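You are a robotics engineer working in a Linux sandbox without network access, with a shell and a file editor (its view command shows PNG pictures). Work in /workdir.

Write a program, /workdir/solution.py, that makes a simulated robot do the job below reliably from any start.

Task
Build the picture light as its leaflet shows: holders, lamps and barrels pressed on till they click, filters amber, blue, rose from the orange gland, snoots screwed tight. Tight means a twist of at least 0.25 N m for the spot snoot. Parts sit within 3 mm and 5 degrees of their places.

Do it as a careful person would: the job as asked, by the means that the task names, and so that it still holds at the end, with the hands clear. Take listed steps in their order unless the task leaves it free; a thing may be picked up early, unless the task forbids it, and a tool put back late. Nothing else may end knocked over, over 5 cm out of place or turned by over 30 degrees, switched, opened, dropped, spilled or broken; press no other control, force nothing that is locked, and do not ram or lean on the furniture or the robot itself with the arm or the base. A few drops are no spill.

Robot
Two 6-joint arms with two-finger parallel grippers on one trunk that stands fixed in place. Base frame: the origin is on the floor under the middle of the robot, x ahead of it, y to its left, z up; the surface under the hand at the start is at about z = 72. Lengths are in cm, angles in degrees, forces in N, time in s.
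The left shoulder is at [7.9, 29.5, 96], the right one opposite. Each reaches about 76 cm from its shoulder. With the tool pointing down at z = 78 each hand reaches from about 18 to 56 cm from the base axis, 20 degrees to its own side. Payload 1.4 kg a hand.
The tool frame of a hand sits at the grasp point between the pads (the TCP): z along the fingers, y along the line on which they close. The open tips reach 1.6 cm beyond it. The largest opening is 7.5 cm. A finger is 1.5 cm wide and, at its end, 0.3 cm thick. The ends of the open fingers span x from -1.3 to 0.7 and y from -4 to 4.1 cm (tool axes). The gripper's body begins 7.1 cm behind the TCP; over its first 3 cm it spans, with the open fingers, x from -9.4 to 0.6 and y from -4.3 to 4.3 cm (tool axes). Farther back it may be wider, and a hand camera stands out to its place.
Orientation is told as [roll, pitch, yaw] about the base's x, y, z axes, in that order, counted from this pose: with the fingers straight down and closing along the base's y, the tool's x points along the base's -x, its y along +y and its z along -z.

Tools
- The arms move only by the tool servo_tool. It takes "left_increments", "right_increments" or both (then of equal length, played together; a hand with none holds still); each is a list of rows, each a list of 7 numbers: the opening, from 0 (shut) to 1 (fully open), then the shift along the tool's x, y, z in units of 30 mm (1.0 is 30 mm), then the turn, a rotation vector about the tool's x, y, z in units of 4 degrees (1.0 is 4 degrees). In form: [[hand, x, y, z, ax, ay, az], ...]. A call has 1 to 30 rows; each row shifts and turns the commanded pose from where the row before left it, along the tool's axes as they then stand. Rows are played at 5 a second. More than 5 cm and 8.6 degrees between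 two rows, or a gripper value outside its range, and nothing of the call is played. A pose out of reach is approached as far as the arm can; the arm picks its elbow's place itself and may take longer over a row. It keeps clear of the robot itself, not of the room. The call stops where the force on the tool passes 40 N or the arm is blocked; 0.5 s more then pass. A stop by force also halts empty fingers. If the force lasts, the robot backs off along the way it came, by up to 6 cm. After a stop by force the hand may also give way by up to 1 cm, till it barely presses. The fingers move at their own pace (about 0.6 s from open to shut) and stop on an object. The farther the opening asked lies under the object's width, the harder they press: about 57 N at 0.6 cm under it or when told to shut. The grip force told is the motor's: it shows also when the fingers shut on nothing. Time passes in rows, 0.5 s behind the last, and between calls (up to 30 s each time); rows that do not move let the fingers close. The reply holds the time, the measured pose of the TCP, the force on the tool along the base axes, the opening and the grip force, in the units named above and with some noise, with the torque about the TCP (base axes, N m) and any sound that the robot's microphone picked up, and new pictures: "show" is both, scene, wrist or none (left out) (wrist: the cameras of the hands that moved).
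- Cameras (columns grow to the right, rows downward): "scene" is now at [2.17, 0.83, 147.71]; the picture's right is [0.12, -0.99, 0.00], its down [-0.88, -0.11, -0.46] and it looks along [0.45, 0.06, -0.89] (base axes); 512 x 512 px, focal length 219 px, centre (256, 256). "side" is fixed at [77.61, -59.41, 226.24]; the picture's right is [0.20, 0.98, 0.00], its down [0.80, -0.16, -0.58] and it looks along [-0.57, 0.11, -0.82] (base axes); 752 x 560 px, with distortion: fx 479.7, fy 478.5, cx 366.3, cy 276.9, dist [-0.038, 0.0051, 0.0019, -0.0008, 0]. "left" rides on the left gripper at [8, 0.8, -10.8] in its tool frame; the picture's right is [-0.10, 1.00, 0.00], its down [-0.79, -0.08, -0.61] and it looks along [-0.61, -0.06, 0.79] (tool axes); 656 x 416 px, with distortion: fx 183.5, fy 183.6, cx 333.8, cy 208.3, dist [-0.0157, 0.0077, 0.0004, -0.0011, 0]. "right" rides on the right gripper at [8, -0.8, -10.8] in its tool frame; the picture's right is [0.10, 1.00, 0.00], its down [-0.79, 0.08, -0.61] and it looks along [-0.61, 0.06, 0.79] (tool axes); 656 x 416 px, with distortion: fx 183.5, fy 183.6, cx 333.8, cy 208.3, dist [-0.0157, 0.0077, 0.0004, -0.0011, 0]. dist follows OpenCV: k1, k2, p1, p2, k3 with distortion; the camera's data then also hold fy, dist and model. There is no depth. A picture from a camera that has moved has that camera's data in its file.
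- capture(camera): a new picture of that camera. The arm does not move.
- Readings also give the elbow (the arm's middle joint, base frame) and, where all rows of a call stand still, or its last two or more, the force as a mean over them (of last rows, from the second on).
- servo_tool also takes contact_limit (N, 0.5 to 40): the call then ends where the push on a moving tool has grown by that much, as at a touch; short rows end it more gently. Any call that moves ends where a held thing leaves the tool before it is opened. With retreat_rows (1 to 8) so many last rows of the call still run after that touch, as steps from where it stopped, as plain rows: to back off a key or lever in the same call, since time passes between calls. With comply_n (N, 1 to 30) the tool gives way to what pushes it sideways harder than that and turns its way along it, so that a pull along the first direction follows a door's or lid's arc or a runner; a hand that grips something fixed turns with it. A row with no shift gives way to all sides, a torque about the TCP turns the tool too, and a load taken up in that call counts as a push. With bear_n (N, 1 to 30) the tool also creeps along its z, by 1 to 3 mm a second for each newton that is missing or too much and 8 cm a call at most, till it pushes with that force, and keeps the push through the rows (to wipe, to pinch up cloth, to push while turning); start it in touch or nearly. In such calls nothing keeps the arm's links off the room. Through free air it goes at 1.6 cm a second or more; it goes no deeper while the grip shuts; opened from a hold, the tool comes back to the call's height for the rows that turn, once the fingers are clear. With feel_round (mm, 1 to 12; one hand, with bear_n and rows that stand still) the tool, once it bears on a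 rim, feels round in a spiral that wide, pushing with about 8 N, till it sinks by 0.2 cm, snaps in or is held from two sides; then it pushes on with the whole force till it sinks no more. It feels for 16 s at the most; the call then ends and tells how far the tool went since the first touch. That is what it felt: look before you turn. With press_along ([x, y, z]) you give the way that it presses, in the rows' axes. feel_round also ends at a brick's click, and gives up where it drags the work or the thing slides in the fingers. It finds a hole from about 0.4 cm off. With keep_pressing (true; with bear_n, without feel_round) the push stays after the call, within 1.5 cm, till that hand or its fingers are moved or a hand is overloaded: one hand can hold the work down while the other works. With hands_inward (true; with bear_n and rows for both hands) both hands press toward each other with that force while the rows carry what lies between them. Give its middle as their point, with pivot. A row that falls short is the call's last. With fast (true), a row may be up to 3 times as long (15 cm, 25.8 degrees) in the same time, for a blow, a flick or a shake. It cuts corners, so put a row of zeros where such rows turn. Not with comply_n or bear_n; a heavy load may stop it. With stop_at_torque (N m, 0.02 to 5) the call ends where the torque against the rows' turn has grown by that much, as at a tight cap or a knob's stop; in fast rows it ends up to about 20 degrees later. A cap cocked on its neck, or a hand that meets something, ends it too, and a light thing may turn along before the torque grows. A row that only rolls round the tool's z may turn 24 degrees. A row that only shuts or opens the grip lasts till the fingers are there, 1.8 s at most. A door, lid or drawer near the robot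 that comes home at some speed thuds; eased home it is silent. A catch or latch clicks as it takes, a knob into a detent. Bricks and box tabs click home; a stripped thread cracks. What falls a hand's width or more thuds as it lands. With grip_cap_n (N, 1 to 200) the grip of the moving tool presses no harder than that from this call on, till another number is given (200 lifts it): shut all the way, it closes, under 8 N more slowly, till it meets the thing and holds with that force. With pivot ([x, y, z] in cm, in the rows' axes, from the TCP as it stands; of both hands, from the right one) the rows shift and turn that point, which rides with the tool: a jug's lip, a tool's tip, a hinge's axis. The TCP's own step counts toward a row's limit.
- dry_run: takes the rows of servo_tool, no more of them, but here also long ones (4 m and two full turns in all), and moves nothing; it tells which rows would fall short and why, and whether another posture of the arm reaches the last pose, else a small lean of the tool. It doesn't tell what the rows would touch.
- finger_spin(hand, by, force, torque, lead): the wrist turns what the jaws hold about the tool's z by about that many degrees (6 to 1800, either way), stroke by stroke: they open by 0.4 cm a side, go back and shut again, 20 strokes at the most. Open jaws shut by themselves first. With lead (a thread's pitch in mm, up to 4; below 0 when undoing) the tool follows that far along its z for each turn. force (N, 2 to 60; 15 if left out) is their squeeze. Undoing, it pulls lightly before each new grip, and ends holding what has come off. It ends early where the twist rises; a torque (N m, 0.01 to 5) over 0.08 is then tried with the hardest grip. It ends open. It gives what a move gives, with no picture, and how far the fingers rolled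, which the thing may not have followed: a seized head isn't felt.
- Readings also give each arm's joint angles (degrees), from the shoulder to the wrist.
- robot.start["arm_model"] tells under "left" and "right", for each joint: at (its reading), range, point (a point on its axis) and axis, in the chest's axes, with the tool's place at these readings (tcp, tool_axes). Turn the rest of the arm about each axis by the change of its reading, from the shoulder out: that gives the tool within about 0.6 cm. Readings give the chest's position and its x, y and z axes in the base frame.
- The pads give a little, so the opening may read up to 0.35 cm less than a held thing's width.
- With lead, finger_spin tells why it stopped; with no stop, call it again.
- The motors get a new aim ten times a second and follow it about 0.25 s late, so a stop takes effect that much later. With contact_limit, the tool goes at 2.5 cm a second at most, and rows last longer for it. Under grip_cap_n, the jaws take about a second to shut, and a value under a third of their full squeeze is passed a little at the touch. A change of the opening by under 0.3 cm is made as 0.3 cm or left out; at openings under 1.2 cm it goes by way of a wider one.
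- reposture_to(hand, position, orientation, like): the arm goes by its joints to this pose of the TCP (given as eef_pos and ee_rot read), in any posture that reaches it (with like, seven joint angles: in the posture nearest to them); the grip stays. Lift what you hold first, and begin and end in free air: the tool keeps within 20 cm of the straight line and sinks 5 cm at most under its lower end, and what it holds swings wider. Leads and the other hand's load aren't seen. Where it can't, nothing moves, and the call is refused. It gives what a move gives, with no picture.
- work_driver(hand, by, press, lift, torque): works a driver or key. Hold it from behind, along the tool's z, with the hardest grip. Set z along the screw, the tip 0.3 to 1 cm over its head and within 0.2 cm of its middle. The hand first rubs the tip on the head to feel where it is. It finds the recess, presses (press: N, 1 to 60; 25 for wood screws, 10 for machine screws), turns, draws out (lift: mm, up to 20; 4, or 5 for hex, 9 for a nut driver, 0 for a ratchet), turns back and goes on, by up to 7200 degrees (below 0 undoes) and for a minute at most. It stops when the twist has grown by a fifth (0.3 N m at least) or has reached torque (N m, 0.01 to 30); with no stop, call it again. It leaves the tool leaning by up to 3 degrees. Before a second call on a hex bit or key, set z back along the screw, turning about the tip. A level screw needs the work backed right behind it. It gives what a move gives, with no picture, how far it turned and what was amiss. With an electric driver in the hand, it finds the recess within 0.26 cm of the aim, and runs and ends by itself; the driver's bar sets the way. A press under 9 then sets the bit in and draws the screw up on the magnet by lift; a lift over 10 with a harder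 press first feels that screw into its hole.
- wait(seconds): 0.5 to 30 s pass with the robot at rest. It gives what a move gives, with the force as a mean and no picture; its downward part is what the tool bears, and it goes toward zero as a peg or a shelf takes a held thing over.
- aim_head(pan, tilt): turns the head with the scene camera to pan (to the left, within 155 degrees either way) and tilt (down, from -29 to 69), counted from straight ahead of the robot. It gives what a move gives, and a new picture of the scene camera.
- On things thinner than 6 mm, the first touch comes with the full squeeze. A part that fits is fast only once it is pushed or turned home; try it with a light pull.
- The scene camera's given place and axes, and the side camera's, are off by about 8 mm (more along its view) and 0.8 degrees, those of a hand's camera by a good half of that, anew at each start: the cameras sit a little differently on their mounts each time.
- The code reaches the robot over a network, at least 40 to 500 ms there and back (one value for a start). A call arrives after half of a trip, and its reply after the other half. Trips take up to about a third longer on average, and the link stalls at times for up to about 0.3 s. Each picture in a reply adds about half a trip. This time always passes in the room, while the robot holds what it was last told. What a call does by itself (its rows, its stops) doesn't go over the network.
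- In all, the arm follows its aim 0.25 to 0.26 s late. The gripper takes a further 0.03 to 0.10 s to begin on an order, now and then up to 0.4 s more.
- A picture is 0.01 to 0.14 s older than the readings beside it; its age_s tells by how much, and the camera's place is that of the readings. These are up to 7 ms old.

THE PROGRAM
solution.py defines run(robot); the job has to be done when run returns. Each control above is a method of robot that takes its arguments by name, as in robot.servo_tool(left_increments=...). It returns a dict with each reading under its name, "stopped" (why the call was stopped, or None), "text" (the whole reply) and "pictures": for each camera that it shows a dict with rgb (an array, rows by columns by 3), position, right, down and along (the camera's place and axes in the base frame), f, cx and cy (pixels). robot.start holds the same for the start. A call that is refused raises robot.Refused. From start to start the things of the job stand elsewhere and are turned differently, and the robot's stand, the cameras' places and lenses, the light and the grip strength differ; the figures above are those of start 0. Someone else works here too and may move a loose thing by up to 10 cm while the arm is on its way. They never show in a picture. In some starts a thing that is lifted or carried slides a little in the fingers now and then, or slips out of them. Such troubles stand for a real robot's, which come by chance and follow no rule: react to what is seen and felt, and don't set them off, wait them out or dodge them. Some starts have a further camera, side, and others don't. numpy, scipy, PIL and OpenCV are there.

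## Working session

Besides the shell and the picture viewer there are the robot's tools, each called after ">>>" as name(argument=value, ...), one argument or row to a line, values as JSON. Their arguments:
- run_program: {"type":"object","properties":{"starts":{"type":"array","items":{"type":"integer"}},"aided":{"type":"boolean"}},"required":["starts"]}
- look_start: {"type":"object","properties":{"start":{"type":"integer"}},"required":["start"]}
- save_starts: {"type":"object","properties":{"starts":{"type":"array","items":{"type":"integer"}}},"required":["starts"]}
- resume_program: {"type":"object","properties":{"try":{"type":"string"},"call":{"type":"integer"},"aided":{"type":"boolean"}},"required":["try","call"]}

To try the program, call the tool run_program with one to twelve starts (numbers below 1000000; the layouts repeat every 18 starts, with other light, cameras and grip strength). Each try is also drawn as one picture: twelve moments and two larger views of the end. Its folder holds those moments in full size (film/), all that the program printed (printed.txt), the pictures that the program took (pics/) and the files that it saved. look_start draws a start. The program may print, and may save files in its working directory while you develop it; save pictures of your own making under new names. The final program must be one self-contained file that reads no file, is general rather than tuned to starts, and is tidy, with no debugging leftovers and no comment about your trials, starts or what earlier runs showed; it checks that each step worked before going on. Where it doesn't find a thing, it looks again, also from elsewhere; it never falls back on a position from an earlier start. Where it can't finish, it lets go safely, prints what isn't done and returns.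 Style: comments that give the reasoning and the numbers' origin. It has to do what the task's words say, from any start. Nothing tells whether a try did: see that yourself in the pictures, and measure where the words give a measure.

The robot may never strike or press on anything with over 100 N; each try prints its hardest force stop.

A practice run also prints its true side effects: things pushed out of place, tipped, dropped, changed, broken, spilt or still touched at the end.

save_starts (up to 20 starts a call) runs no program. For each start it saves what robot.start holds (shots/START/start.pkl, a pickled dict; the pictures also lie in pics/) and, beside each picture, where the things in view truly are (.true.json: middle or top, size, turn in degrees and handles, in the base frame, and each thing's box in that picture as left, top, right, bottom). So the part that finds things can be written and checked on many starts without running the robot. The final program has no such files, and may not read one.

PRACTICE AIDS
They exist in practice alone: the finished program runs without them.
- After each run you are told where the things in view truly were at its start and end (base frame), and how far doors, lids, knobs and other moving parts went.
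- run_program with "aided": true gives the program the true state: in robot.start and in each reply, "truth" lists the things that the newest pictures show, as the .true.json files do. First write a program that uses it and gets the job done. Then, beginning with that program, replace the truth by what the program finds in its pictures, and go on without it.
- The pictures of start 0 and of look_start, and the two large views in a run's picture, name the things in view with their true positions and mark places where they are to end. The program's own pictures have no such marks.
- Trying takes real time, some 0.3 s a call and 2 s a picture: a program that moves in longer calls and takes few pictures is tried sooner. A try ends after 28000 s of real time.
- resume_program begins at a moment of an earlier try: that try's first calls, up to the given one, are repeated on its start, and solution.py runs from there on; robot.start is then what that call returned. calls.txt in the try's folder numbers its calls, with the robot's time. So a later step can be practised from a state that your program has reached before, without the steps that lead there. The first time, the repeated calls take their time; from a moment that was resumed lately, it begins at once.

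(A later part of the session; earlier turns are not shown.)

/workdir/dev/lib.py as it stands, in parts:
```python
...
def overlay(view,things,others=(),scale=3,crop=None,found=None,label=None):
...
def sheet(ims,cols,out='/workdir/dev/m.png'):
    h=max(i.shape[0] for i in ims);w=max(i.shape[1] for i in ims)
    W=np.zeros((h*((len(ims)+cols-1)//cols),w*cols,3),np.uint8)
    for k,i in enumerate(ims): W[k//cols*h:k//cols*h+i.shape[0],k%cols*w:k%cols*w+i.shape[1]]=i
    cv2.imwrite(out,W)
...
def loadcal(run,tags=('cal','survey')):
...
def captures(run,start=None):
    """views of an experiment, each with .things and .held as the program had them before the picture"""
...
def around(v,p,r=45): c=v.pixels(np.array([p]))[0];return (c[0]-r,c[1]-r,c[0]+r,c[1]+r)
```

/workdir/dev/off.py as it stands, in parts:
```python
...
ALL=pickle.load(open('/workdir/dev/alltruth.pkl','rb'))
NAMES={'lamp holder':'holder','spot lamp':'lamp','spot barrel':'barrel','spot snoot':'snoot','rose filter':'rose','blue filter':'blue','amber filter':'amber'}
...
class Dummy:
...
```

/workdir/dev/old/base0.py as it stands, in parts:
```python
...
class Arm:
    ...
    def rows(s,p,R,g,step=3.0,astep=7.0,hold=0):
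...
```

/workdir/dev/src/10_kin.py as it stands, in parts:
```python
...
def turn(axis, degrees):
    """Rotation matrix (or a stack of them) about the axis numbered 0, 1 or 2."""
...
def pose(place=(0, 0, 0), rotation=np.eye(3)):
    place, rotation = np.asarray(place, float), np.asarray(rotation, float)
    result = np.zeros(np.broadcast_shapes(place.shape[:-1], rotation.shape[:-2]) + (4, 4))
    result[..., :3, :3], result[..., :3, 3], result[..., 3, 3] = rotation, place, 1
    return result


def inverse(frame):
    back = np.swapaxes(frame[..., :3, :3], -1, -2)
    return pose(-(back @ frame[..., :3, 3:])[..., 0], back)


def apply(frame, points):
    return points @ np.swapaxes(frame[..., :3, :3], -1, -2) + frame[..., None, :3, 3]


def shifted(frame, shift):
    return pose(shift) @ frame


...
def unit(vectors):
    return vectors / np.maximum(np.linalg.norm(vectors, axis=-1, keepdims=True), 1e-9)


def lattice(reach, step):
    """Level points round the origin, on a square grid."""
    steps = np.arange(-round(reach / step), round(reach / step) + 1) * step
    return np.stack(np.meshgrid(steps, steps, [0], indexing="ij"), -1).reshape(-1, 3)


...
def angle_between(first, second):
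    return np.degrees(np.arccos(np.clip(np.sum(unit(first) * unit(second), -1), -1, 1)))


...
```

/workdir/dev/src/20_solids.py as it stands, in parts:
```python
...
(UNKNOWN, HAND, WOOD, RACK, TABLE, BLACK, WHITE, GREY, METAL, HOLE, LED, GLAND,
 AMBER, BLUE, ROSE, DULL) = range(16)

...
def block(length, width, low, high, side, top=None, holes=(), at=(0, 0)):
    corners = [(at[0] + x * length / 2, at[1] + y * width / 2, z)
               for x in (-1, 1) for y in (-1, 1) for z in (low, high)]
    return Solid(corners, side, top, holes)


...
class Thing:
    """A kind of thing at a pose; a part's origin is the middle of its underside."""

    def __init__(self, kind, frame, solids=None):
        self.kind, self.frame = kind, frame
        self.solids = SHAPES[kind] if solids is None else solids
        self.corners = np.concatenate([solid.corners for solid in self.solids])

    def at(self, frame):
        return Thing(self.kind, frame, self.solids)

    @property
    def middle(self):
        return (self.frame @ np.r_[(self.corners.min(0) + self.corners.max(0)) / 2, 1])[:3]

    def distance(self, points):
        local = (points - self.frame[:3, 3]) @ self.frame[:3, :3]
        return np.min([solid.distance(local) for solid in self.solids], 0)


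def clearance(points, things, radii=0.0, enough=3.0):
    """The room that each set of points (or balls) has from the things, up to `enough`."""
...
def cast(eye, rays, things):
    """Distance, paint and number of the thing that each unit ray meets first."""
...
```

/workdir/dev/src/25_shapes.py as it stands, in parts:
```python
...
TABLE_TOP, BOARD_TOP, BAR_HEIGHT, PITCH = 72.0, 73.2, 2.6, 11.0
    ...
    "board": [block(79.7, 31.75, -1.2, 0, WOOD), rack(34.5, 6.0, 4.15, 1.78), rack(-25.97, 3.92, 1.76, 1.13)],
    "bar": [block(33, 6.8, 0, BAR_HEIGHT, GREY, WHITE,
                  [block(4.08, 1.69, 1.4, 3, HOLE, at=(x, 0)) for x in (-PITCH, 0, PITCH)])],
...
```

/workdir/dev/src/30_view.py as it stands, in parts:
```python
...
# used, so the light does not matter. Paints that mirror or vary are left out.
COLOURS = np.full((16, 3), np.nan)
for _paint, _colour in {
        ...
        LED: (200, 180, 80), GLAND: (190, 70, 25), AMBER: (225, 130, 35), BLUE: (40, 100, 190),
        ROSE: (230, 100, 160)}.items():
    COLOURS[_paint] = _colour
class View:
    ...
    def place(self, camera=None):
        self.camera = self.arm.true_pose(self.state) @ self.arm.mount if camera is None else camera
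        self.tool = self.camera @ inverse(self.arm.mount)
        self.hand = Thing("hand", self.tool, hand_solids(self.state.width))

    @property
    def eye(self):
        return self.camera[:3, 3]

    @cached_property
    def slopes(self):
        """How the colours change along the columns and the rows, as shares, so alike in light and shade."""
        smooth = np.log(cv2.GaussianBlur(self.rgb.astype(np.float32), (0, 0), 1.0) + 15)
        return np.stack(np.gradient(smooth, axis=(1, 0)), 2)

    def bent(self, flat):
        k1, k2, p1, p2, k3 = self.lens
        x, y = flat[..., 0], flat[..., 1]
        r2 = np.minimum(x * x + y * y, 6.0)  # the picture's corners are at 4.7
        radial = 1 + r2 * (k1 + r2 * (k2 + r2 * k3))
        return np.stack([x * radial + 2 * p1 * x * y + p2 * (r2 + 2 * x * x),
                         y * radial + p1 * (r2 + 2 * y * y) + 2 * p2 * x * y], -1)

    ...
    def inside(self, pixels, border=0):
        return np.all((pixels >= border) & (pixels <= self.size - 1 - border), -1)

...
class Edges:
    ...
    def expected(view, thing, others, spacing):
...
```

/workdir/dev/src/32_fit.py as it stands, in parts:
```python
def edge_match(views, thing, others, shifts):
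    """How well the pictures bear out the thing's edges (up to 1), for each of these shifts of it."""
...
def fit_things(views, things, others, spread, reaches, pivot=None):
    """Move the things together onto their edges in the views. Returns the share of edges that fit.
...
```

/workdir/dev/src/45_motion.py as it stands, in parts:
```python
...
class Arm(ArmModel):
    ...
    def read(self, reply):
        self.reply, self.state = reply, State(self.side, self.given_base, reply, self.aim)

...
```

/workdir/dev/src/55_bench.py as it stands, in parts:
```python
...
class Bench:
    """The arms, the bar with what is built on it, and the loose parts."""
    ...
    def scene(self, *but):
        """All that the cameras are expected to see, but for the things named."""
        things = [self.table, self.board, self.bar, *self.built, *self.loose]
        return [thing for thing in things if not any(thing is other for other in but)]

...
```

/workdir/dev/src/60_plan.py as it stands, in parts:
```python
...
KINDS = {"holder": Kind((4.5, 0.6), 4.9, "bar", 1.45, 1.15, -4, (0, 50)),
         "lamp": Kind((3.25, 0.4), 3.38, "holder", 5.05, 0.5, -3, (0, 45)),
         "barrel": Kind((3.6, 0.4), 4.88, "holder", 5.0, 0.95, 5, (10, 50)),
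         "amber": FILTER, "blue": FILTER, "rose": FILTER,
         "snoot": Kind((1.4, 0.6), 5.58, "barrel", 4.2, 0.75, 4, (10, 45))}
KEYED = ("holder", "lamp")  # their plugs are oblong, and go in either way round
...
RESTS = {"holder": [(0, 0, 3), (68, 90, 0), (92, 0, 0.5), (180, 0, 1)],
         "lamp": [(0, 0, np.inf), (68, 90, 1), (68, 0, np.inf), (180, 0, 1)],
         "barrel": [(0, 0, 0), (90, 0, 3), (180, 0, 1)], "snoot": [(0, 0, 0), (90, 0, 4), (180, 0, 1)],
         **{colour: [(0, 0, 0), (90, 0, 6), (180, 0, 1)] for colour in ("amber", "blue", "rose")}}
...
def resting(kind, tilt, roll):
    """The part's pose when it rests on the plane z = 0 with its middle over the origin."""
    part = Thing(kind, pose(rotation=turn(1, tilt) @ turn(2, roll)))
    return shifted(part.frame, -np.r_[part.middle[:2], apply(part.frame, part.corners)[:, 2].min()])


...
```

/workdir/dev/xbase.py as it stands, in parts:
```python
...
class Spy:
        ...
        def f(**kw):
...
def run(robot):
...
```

```bash
cd /workdir; python3 - <<'E'
p='dev/src/20_solids.py';s=open(p).read()
s=s.replace("AMBER, BLUE, ROSE, DULL) = range(16)","AMBER, BLUE, ROSE, DULL, MAT) = range(17)");open(p,'w').write(s)
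p='dev/src/30_view.py';s=open(p).read()
s=s.replace("np.full((16, 3), np.nan)","np.full((17, 3), np.nan)").replace("ROSE: (230, 100, 160)}","ROSE: (230, 100, 160), MAT: (45, 70, 105)}")
s=s.replace('''    @cached_property
    def slopes(self):
        """How the colours change along the columns and the rows, as shares, so alike in light and shade."""
        smooth = np.log(cv2.GaussianBlur(self.rgb.astype(np.float32), (0, 0), 1.0) + 15)
        return np.stack(np.gradient(smooth, axis=(1, 0)), 2)
''','''    @property
    def tones(self):
        """The colours' logarithms, in which differences are alike in light and shade."""
        return np.log(cv2.GaussianBlur(self.rgb.astype(np.float32), (0, 0), 1.0) + 15)

    @cached_property
    def slopes(self):
        """How the tones change along the columns and the rows."""
        return np.stack(np.gradient(self.tones, axis=(1, 0)), 2)
''');open(p,'w').write(s)
p='dev/src/25_shapes.py';s=open(p).read()
s=s.replace('''    "bar": [block(33''','''    "mat": [block(45, 80, -9, -1.19, MAT, at=(70, 15))],
    "feeder": [block(12, 11.8, -1.2, 6.2, MAT), block(6, 9, 6.2, 6.3, WHITE, at=(0, -3.85))],
    "stamp": [block(4.4, 5.6, -1.2, 1.2, WOOD)], "pastels": [block(4.8, 8.5, -1.2, 1, MAT, WHITE)],
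    "gland": [block(1.8, 1.4, 0.6, 2, GLAND, at=(-17.4, 0))],
    "bar": [block(33''');open(p,'w').write(s)
E
cat > dev/src/82_find.py <<'E'

# ---------------------------------------------------------------------------
# Finding the parts, however they lie
# ---------------------------------------------------------------------------

def novelty(view, things):
    """For every other pixel: 1 where something hides the floor, 0 where not, nan where none is expected."""
    tones = view.tones[::2, ::2]
    pixels = 2.0 * np.stack(np.meshgrid(*map(np.arange, tones.shape[1::-1])), -1).reshape(-1, 2)
    paints = cast(view.eye, view.rays(pixels), [*things, view.hand])[1].reshape(tones.shape[:2])
    result = np.full(paints.shape, np.nan, np.float32)
    for paint, likes in {WOOD: [WOOD], RACK: [RACK], TABLE: [TABLE, MAT], MAT: [TABLE, MAT]}.items():
        usual = [np.median(tones[paints == like], 0) for like in likes if np.sum(paints == like) > 100]
        if usual:
            change = tones[paints == paint] - np.array(usual)[:, None]
            light = change.mean(-1)
            # Shadows halve the light but keep the hue.
            hue = np.linalg.norm(change - light[..., None], axis=-1)
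            result[paints == paint] = np.clip(np.max([hue / 0.1, light / 0.2, -light / 0.45], 0).min(0) - 1, 0, 1)
    return result


def candidates(bench, views, things):
    """Places at which the floor is hidden from all sides."""
    local = np.stack(np.meshgrid(np.arange(-47, 62, 0.5), np.arange(-24, 21, 0.5), [0], indexing="ij"), -1)[:, :, 0]
    ground = apply(bench.board.frame, local)
    ground[..., 2] = floor_under(bench, ground)
    points = np.concatenate([ground + height * Z for height in (0.8, 1.8, 3, 4.2)])
    votes, weights = np.zeros((2, *points.shape[:2]))
    for view in views:
        pixels = view.pixels(points)
        values = cv2.remap(novelty(view, things), (pixels / 2).astype(np.float32), None, cv2.INTER_LINEAR)
        weight = (view.inside(pixels, 2) & np.isfinite(values)) * (30 / np.linalg.norm(points - view.eye, axis=-1))**2
        votes, weights = votes + weight * np.nan_to_num(values), weights + weight
    shares = np.max([cv2.GaussianBlur(layer, (0, 0), 1.8) for layer in np.split(votes / (weights + 0.2), 4)], 0)
    MAP[:] = [shares]
    places = []
    while shares.max() > 0.4:
        cell = np.unravel_index(shares.argmax(), shares.shape)
        places.append(ground[cell])
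        shares = shares * (np.linalg.norm(ground - ground[cell], axis=-1) > 3.5)
    return places


def floor_under(bench, points):
    """The height of the table, the board or a rack at these places."""
    eye = np.array([40, 0, 5000.0])
    rays = unit(points.reshape(-1, 3) - eye)
    return (eye[2] + cast(eye, rays, [bench.table, bench.board])[0] * rays[:, 2]).reshape(points.shape[:-1])
MAP=[]
E
cat > dev/det.py <<'E'
exec(open('/workdir/dev/off.py').read())
def bench_of(run):
    log,C,V=loadcal('/workdir/runs/'+run);d=Dummy.__new__(Dummy);d.start=log[0]['rep'];B=Bench(d);B.bar.frame,B.board.frame=C.bar.frame,C.board.frame
    n=int(run.split('start')[1]);T=ALL[n%18];b=[t for t in T if t['name']=='ceiling bar'][0]
    M=B.bar.frame@pose(rotation=turn(2,180*(b['yaw']>0)))@inverse(pose([*b['centre'][:2],BOARD_TOP],turn(2,b['yaw']))@pose([.9,0,0]))
    T=[(NAMES[t['name']],apply(M,np.array([t['centre']]))[0],t.get('tilt') or 0,t['yaw']) for t in T if t['name'] in NAMES]
    return B,V,T
E
cat > /tmp/o.py <<'E'
exec(open('/workdir/dev/det.py').read())
ims=[]
for n in range(27,36):
    B,V,T=bench_of(f'011_start{n}');t0=time.time()
    th=B.scene()+[Thing('mat',B.board.frame)]+[Thing(k,B.board.frame@pose(p)) for k,p in(('feeder',(59,13,0)),('stamp',(54.5,-2.5,0)),('pastels',(54.5,-13.5,0)))]
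    P=np.array(candidates(B,V,th));m=MAP[0]
    im=cv2.cvtColor(cv2.resize((m.T[::-1]*255).astype(np.uint8),None,fx=2,fy=2),8);vals=[]
    for k,c,t,y in T:
        l=apply(inverse(B.board.frame),c[None])[0];cv2.circle(im,(int((l[0]+47)*4),int((21-l[1])*4)),9,(0,0,255) if k=='lamp' else (0,255,0))
        vals.append('%s%.2f/%.1f'%(k[0],m[int((l[0]+47)*2),int((l[1]+24)*2)],np.linalg.norm((P-c)[:,:2],axis=1).min()))
    print(n,len(P),round(time.time()-t0,1),' '.join(sorted(v for v in vals if float(v[1:5])<.8 or float(v[6:])>1)));ims.append(im)
sheet(ims,3)
E
python3 /tmp/o.py
```

```text
27 187 2.0 h0.60/0.7 l0.78/0.4
28 145 1.9 b0.57/1.8 h0.53/2.1 l0.50/0.5 l0.76/0.4 l0.78/0.2
29 211 1.9 h0.58/1.3
30 199 1.9 h0.67/0.6 l0.52/0.3 l0.58/0.1
31 187 1.8 h0.52/1.9 h0.72/0.8 l0.71/0.3
32 190 1.9 h0.69/1.6 h0.86/1.1 l0.55/1.5 l0.74/0.3
33 134 1.9 h0.58/0.9 h0.77/0.9 l0.77/0.2 s0.87/1.1
34 167 2.0 h0.61/1.8 l0.79/0.2 l0.79/0.4
35 172 2.0 b0.58/2.0 h0.52/1.7 h0.64/1.5 l0.64/0.2 l0.76/0.3
```

View /workdir/dev/m.png

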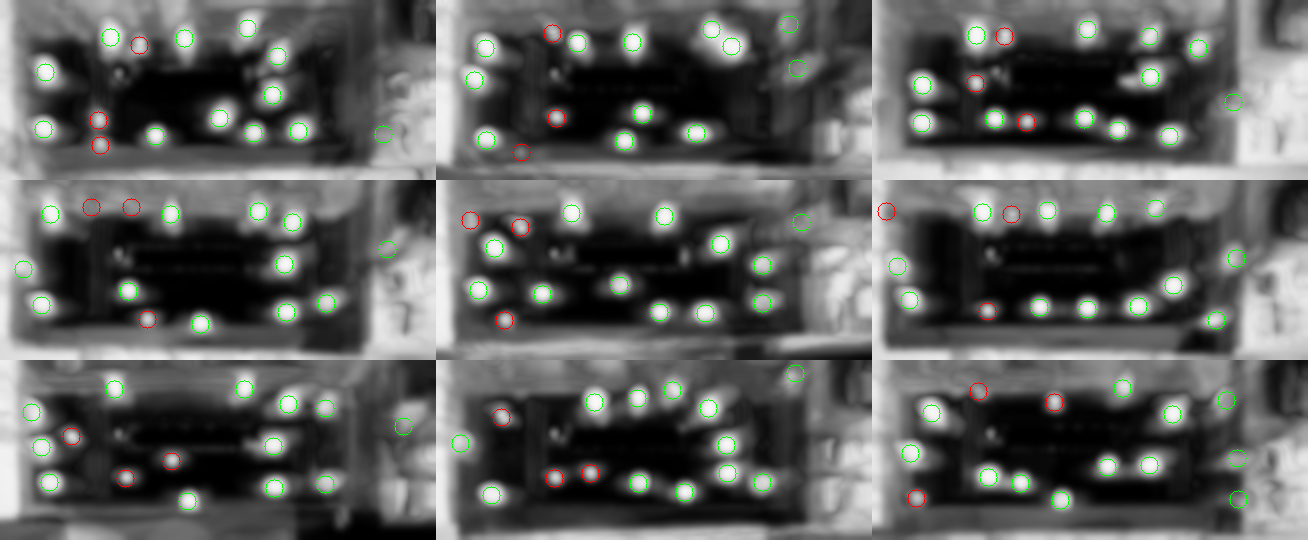

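```bash
cd /workdir; python3 - <<'E'
p='dev/src/25_shapes.py';s=open(p).read()
s=s.replace('''    "mat": [block(45, 80, -9, -1.19, MAT, at=(70, 15))],
''','''    "desk": [block(91, 39.5, -2, -1.2, TABLE, at=(1, -1.75)), block(11, 39.5, -2, -1.2, MAT, at=(52, -1.75))],
''');open(p,'w').write(s)
E
sed -i "s/th=B.scene()+\[Thing('mat',B.board.frame)\]/th=B.scene(B.table)+[Thing('desk',B.board.frame)]/" /tmp/o.py; sed -i 's/np.arange(-47, 62, 0.5), np.arange(-24, 21, 0.5)/np.arange(-47, 57, 0.5), np.arange(-24, 20, 0.5)/' dev/src/82_find.py; sed -i 's/(21-l\[1\])/(20-l[1])/' /tmp/o.py;  python3 /tmp/o.py
```

```text
27 62 1.9 h0.56/1.0 l0.79/0.1
28 60 1.8 h0.38/2.4 l0.66/0.3 l0.78/0.2
29 76 1.8 h0.45/1.8
30 59 1.8 h0.43/0.6 l0.49/0.5 l0.52/0.6
31 60 1.8 h0.39/1.9 h0.74/0.8
32 55 1.9 h0.48/1.8 h0.83/1.1 l0.48/0.6 s0.72/0.8
33 61 2.0 h0.50/1.7 h0.76/0.9 l0.77/0.2 s0.73/1.1
34 54 1.9 h0.26/2.1 l0.79/0.2 l0.79/0.4 s0.75/0.7
35 55 2.0 b0.85/1.1 h0.47/1.4 h0.56/1.4 l0.76/0.2 l0.76/0.3
```

View /workdir/dev/m.png

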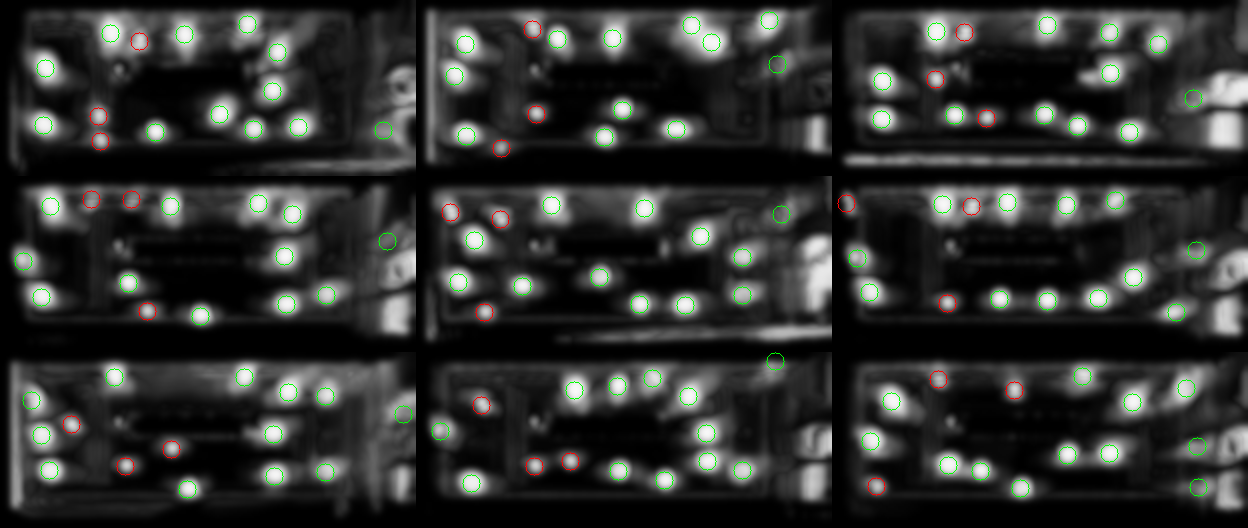

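```bash
cd /workdir; python3 - <<'E'
p='dev/src/25_shapes.py';s=open(p).read()
s=s.replace('''block(11, 39.5, -2, -1.2, MAT, at=(52, -1.75))],''','''block(14, 48, -2, -1.2, MAT, at=(50.5, 2.5))],''').replace("block(91, 39.5, -2, -1.2, TABLE, at=(1, -1.75))","block(91, 39.5, -2, -1.19, TABLE, at=(1, -1.75))");open(p,'w').write(s)
p='dev/src/82_find.py';s=open(p).read()
s=s.replace("np.arange(-24, 20, 0.5)","np.arange(-24, 25, 0.5)").replace("-light / 0.45","-light / 0.35").replace("shares.max() > 0.4","shares.max() > 0.25")
s=s.replace("MAP=[]\n",'''

def best_views(views, point, count):
    """The views that show this point best: near, and clear of the picture's border and the hand."""
    def shows(view):
        corners = point + 3 * np.array([X, -X, Y, -Y, Z])
        return (view.inside(view.pixels(corners), 4).all()
                and np.isinf(cast(view.eye, unit(corners - view.eye), [view.hand])[0]).mean() > 0.7)

    return list(islice(filter(shows, sorted(views, key=lambda view: np.linalg.norm(view.eye - point))), count))


def attitudes(kind, upright):
    """The poses in which a part may be found over the origin: standing, or else toppled or leaning on an edge."""
    rests = [(tilt, roll, 0) for tilt, roll, _ in RESTS[kind]]
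    if kind not in KEYED:
        rests.append((20, 0, -1.2))
    poses = []
    for tilt, roll, drop in rests[:1] if upright else rests[1:]:
        step = 360 if tilt % 180 == 0 and kind != "holder" else 15 if tilt != 20 else 45
        for direction in np.arange(0, 180 if tilt % 180 == 0 else 360, step):
            poses.append(pose(rotation=turn(2, direction)) @ resting(kind, tilt, roll))
    return poses


def identify(bench, views, place, kinds, upright, things):
    """The part that fits best near this place, and how well."""
    views = best_views(views, place + 2 * Z, 6)
    if len(views) < 2:
        return 0, None
    shifts = lattice(2.1, 0.21)
    floors = floor_under(bench, place + shifts)
    shifts = np.concatenate([shifts + (floor - place[2]) * Z for floor in np.unique(floors.round(1))])
    guesses = []
    for kind in kinds:
        for attitude in attitudes(kind, upright):
            part = Thing(kind, shifted(attitude, place))
            scores = edge_match(views[:3], part, things, shifts)
            guesses.append((scores.max(), part.at(shifted(part.frame, shifts[scores.argmax()]))))
    guesses.sort(key=lambda guess: -guess[0])
    fits = []
    for first, part in guesses[:2 if upright else 6]:
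        if first > 0.2:
            fit_things(views, [part], things, (0.5, 0.5, 0.4, 8, 8, 8), (4, 3, 2, 1.5))
            fits.append((edge_match(views, part, things, np.zeros((1, 3)))[0], part))
            part.first = first
    return max(fits, key=lambda fit: fit[0], default=(0, None))
MAP=[]
''');open(p,'w').write(s)
E
cat > /tmp/o.py <<'E'
exec(open('/workdir/dev/det.py').read())
for n in map(int,sys.argv[1:]):
    B,V,T=bench_of(f'011_start{n}');t0=time.time()
    th=B.scene(B.table)+[Thing('desk',B.board.frame)]+[Thing(k,B.board.frame@pose(p)) for k,p in(('feeder',(59,13,0)),('stamp',(54.5,-2.5,0)),('pastels',(54.5,-13.5,0)))]
    P=candidates(B,V,th);o=[];f=[]
    for i,p in enumerate(P[:40]):
        k,c,t,y=min(T,key=lambda t:np.linalg.norm((t[1]-p)[:2]));d=np.linalg.norm((c-p)[:2])
        r=[identify(B,V,p,KINDS,u,th) for u in((True,False) if (t>5 and d<3) or i%6==0 else (True,))]
        s=' '.join('%s %.2f/%.2f t%.0f e%.1f'%(q.kind[:2],q.first,s,angle_between(q.frame[:3,2],Z),np.linalg.norm(q.middle-c)) for s,q in r if q)
        if d<3: o.append('#%d %s t%d: %s'%(i,k[:2],t,s))
        else: f.append(max((s,q.kind) if q else (0,'') for s,q in r))
    print(n,len(P),round(time.time()-t0),' | '.join(o),'FALSE',[(round(float(a),2),b) for a,b in sorted(f)[-3:]])
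E
(python3 /tmp/o.py 28 > /tmp/o1 & python3 /tmp/o.py 32 >/tmp/o2; wait; cat /tmp/o1 /tmp/o2)
```

```text
28 112 86 #0 ba t0: ba 0.74/0.74 t2 e0.2 ba 0.74/0.74 t178 e0.2 | #1 ho t68: la 0.43/0.47 t6 e2.5 ho 0.66/0.86 t67 e0.2 | #2 bl t0: bl 0.76/0.86 t4 e0.1 | #3 ho t0: ho 0.80/0.91 t1 e0.2 | #4 sn t0: sn 0.72/0.79 t2 e0.3 | #5 ba t0: ba 0.55/0.74 t1 e0.2 | #6 ro t0: ro 0.68/0.73 t11 e0.3 ro 0.64/0.73 t13 e0.5 | #7 sn t0: sn 0.49/0.72 t3 e0.3 | #8 am t0: am 0.71/0.77 t3 e0.1 | #9 sn t0: sn 0.62/0.71 t1 e0.3 | #10 ba t20: ro 0.46/0.51 t13 e2.5 ba 0.63/0.85 t22 e0.4 | #11 ho t68: la 0.41/0.40 t2 e3.3 la 0.57/0.60 t68 e2.5 | #12 la t0: la 0.56/0.54 t2 e0.2 la 0.47/0.44 t74 e1.6 | #13 la t0: la 0.67/0.66 t3 e0.2 | #15 ba t20: ba 0.34/0.85 t21 e0.4 ba 0.75/0.85 t22 e0.4 | #29 ba t0: ba 0.43/0.73 t1 e0.2 | #30 ho t68: la 0.39/0.36 t14 e3.0 la 0.54/0.55 t173 e2.8 | #36 la t97: la 0.38/0.33 t1 e1.6 la 0.57/0.60 t176 e0.5 FALSE [(0.72, 'snoot'), (0.74, 'barrel'), (0.79, 'snoot')]
32 105 85 #0 ba t0: ba 0.53/0.66 t1 e0.1 ba 0.53/0.66 t179 e0.1 | #1 ba t0: ba 0.55/0.68 t1 e0.2 | #2 sn t0: sn 0.66/0.77 t2 e0.2 | #3 ba t0: ba 0.68/0.72 t2 e0.1 | #4 bl t0: bl 0.76/0.85 t3 e0.0 | #5 ro t0: ro 0.71/0.74 t9 e0.2 | #6 sn t0: sn 0.65/0.81 t5 e0.2 la 0.56/0.62 t73 e2.1 | #7 am t0: am 0.70/0.80 t4 e0.1 | #8 ho t0: ho 0.73/0.77 t1 e0.2 | #9 ho t0: ho 0.74/0.76 t1 e0.2 | #11 sn t24: sn 0.51/0.57 t1 e0.6 sn 0.63/0.76 t25 e0.3 | #13 la t0: la 0.63/0.64 t2 e0.2 | #14 la t0: la 0.45/0.47 t7 e0.2 | #19 sn t0: sn 0.44/0.81 t4 e0.3 | #20 sn t24: sn 0.38/0.72 t13 e0.4 sn 0.58/0.83 t19 e0.3 | #26 ho t69: la 0.42/0.29 t18 e2.9 ho 0.54/0.78 t68 e0.2 | #28 ba t0: ba 0.55/0.71 t2 e0.1 | #30 ho t69: la 0.50/0.42 t5 e2.8 ho 0.49/0.78 t68 e0.2 | #33 ho t0: ho 0.47/0.76 t1 e0.2 FALSE [(0.71, 'barrel'), (0.76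, 'snoot'), (0.79, 'amber')]
```

```bash
cd /workdir; cat > /tmp/o.py <<'E'
exec(open('/workdir/dev/det.py').read())
ims=[]
for n,sel in((28,lambda t:t>5),(32,lambda t:t>5),(32,lambda t:t<5),(30,lambda t:t<5)):
    B,V,T=bench_of(f'011_start{n}')
    for k,c,t,y in [x for x in T if x[0]=='lamp' and sel(x[2])][:1]:
        for v in best_views(V,c,6): ims.append(overlay(v,[],scale=4,crop=around(v,c,24),label='%d d%.0f'%(n,np.linalg.norm(v.eye-c))))
sheet(ims,6)
E
python3 /tmp/o.py
```

```text
(no output)
```

View /workdir/dev/m.png

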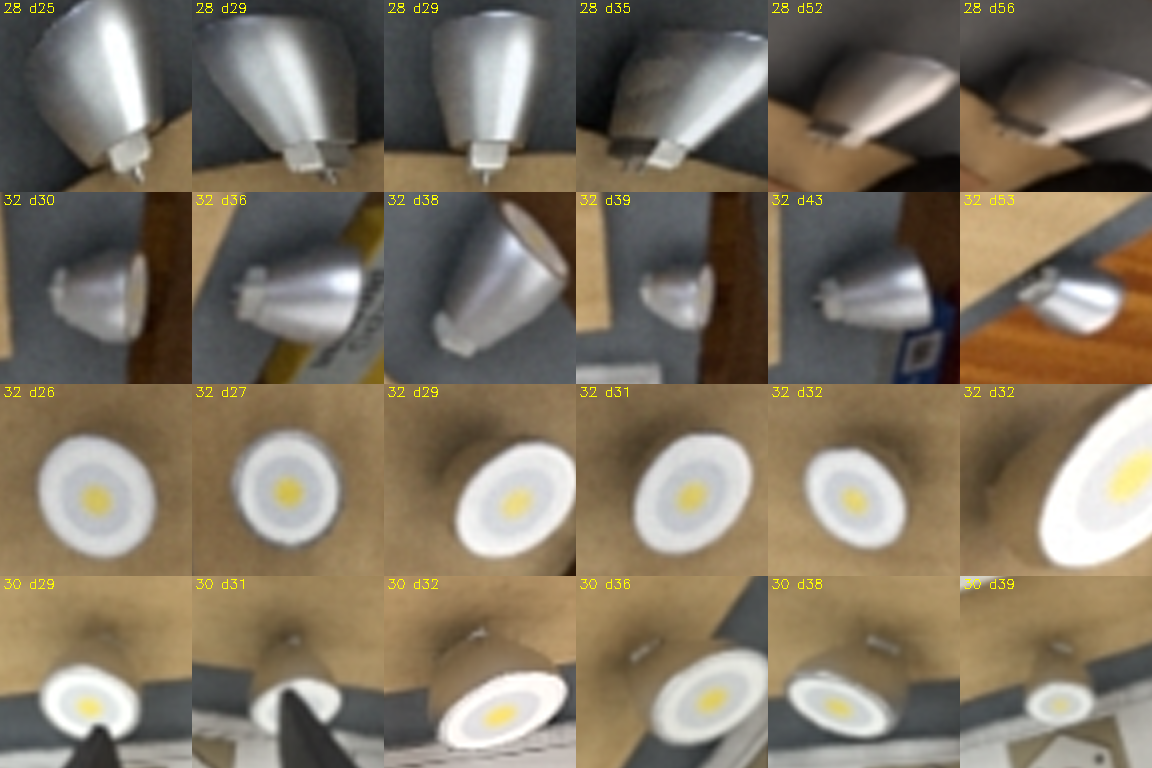

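```bash
cd /workdir; cat > /tmp/o.py <<'E'
exec(open('/workdir/dev/det.py').read())
ims=[]
V=captures('030_start0','025_start0')
for v in V:
    if v.held and v.held.kind=='barrel': ims.append(overlay(v,[],scale=2,crop=around(v,v.held.middle,48)))
B,V,T=bench_of('011_start35')
for k,c,t,y in [x for x in T if x[0]=='barrel'][:3]:
    for v in best_views(V,c,5)[::2]: ims.append(overlay(v,[],scale=4,crop=around(v,c,24),label='d%.0f'%(np.linalg.norm(v.eye-c))))
g=Thing('gland',B.bar.frame)
for v in best_views(V,g.middle,6): ims.append(overlay(v,[g],B.scene(),scale=4,crop=around(v,g.middle,24)))
sheet(ims,6)
E
python3 /tmp/o.py
```

```text
(no output)
```

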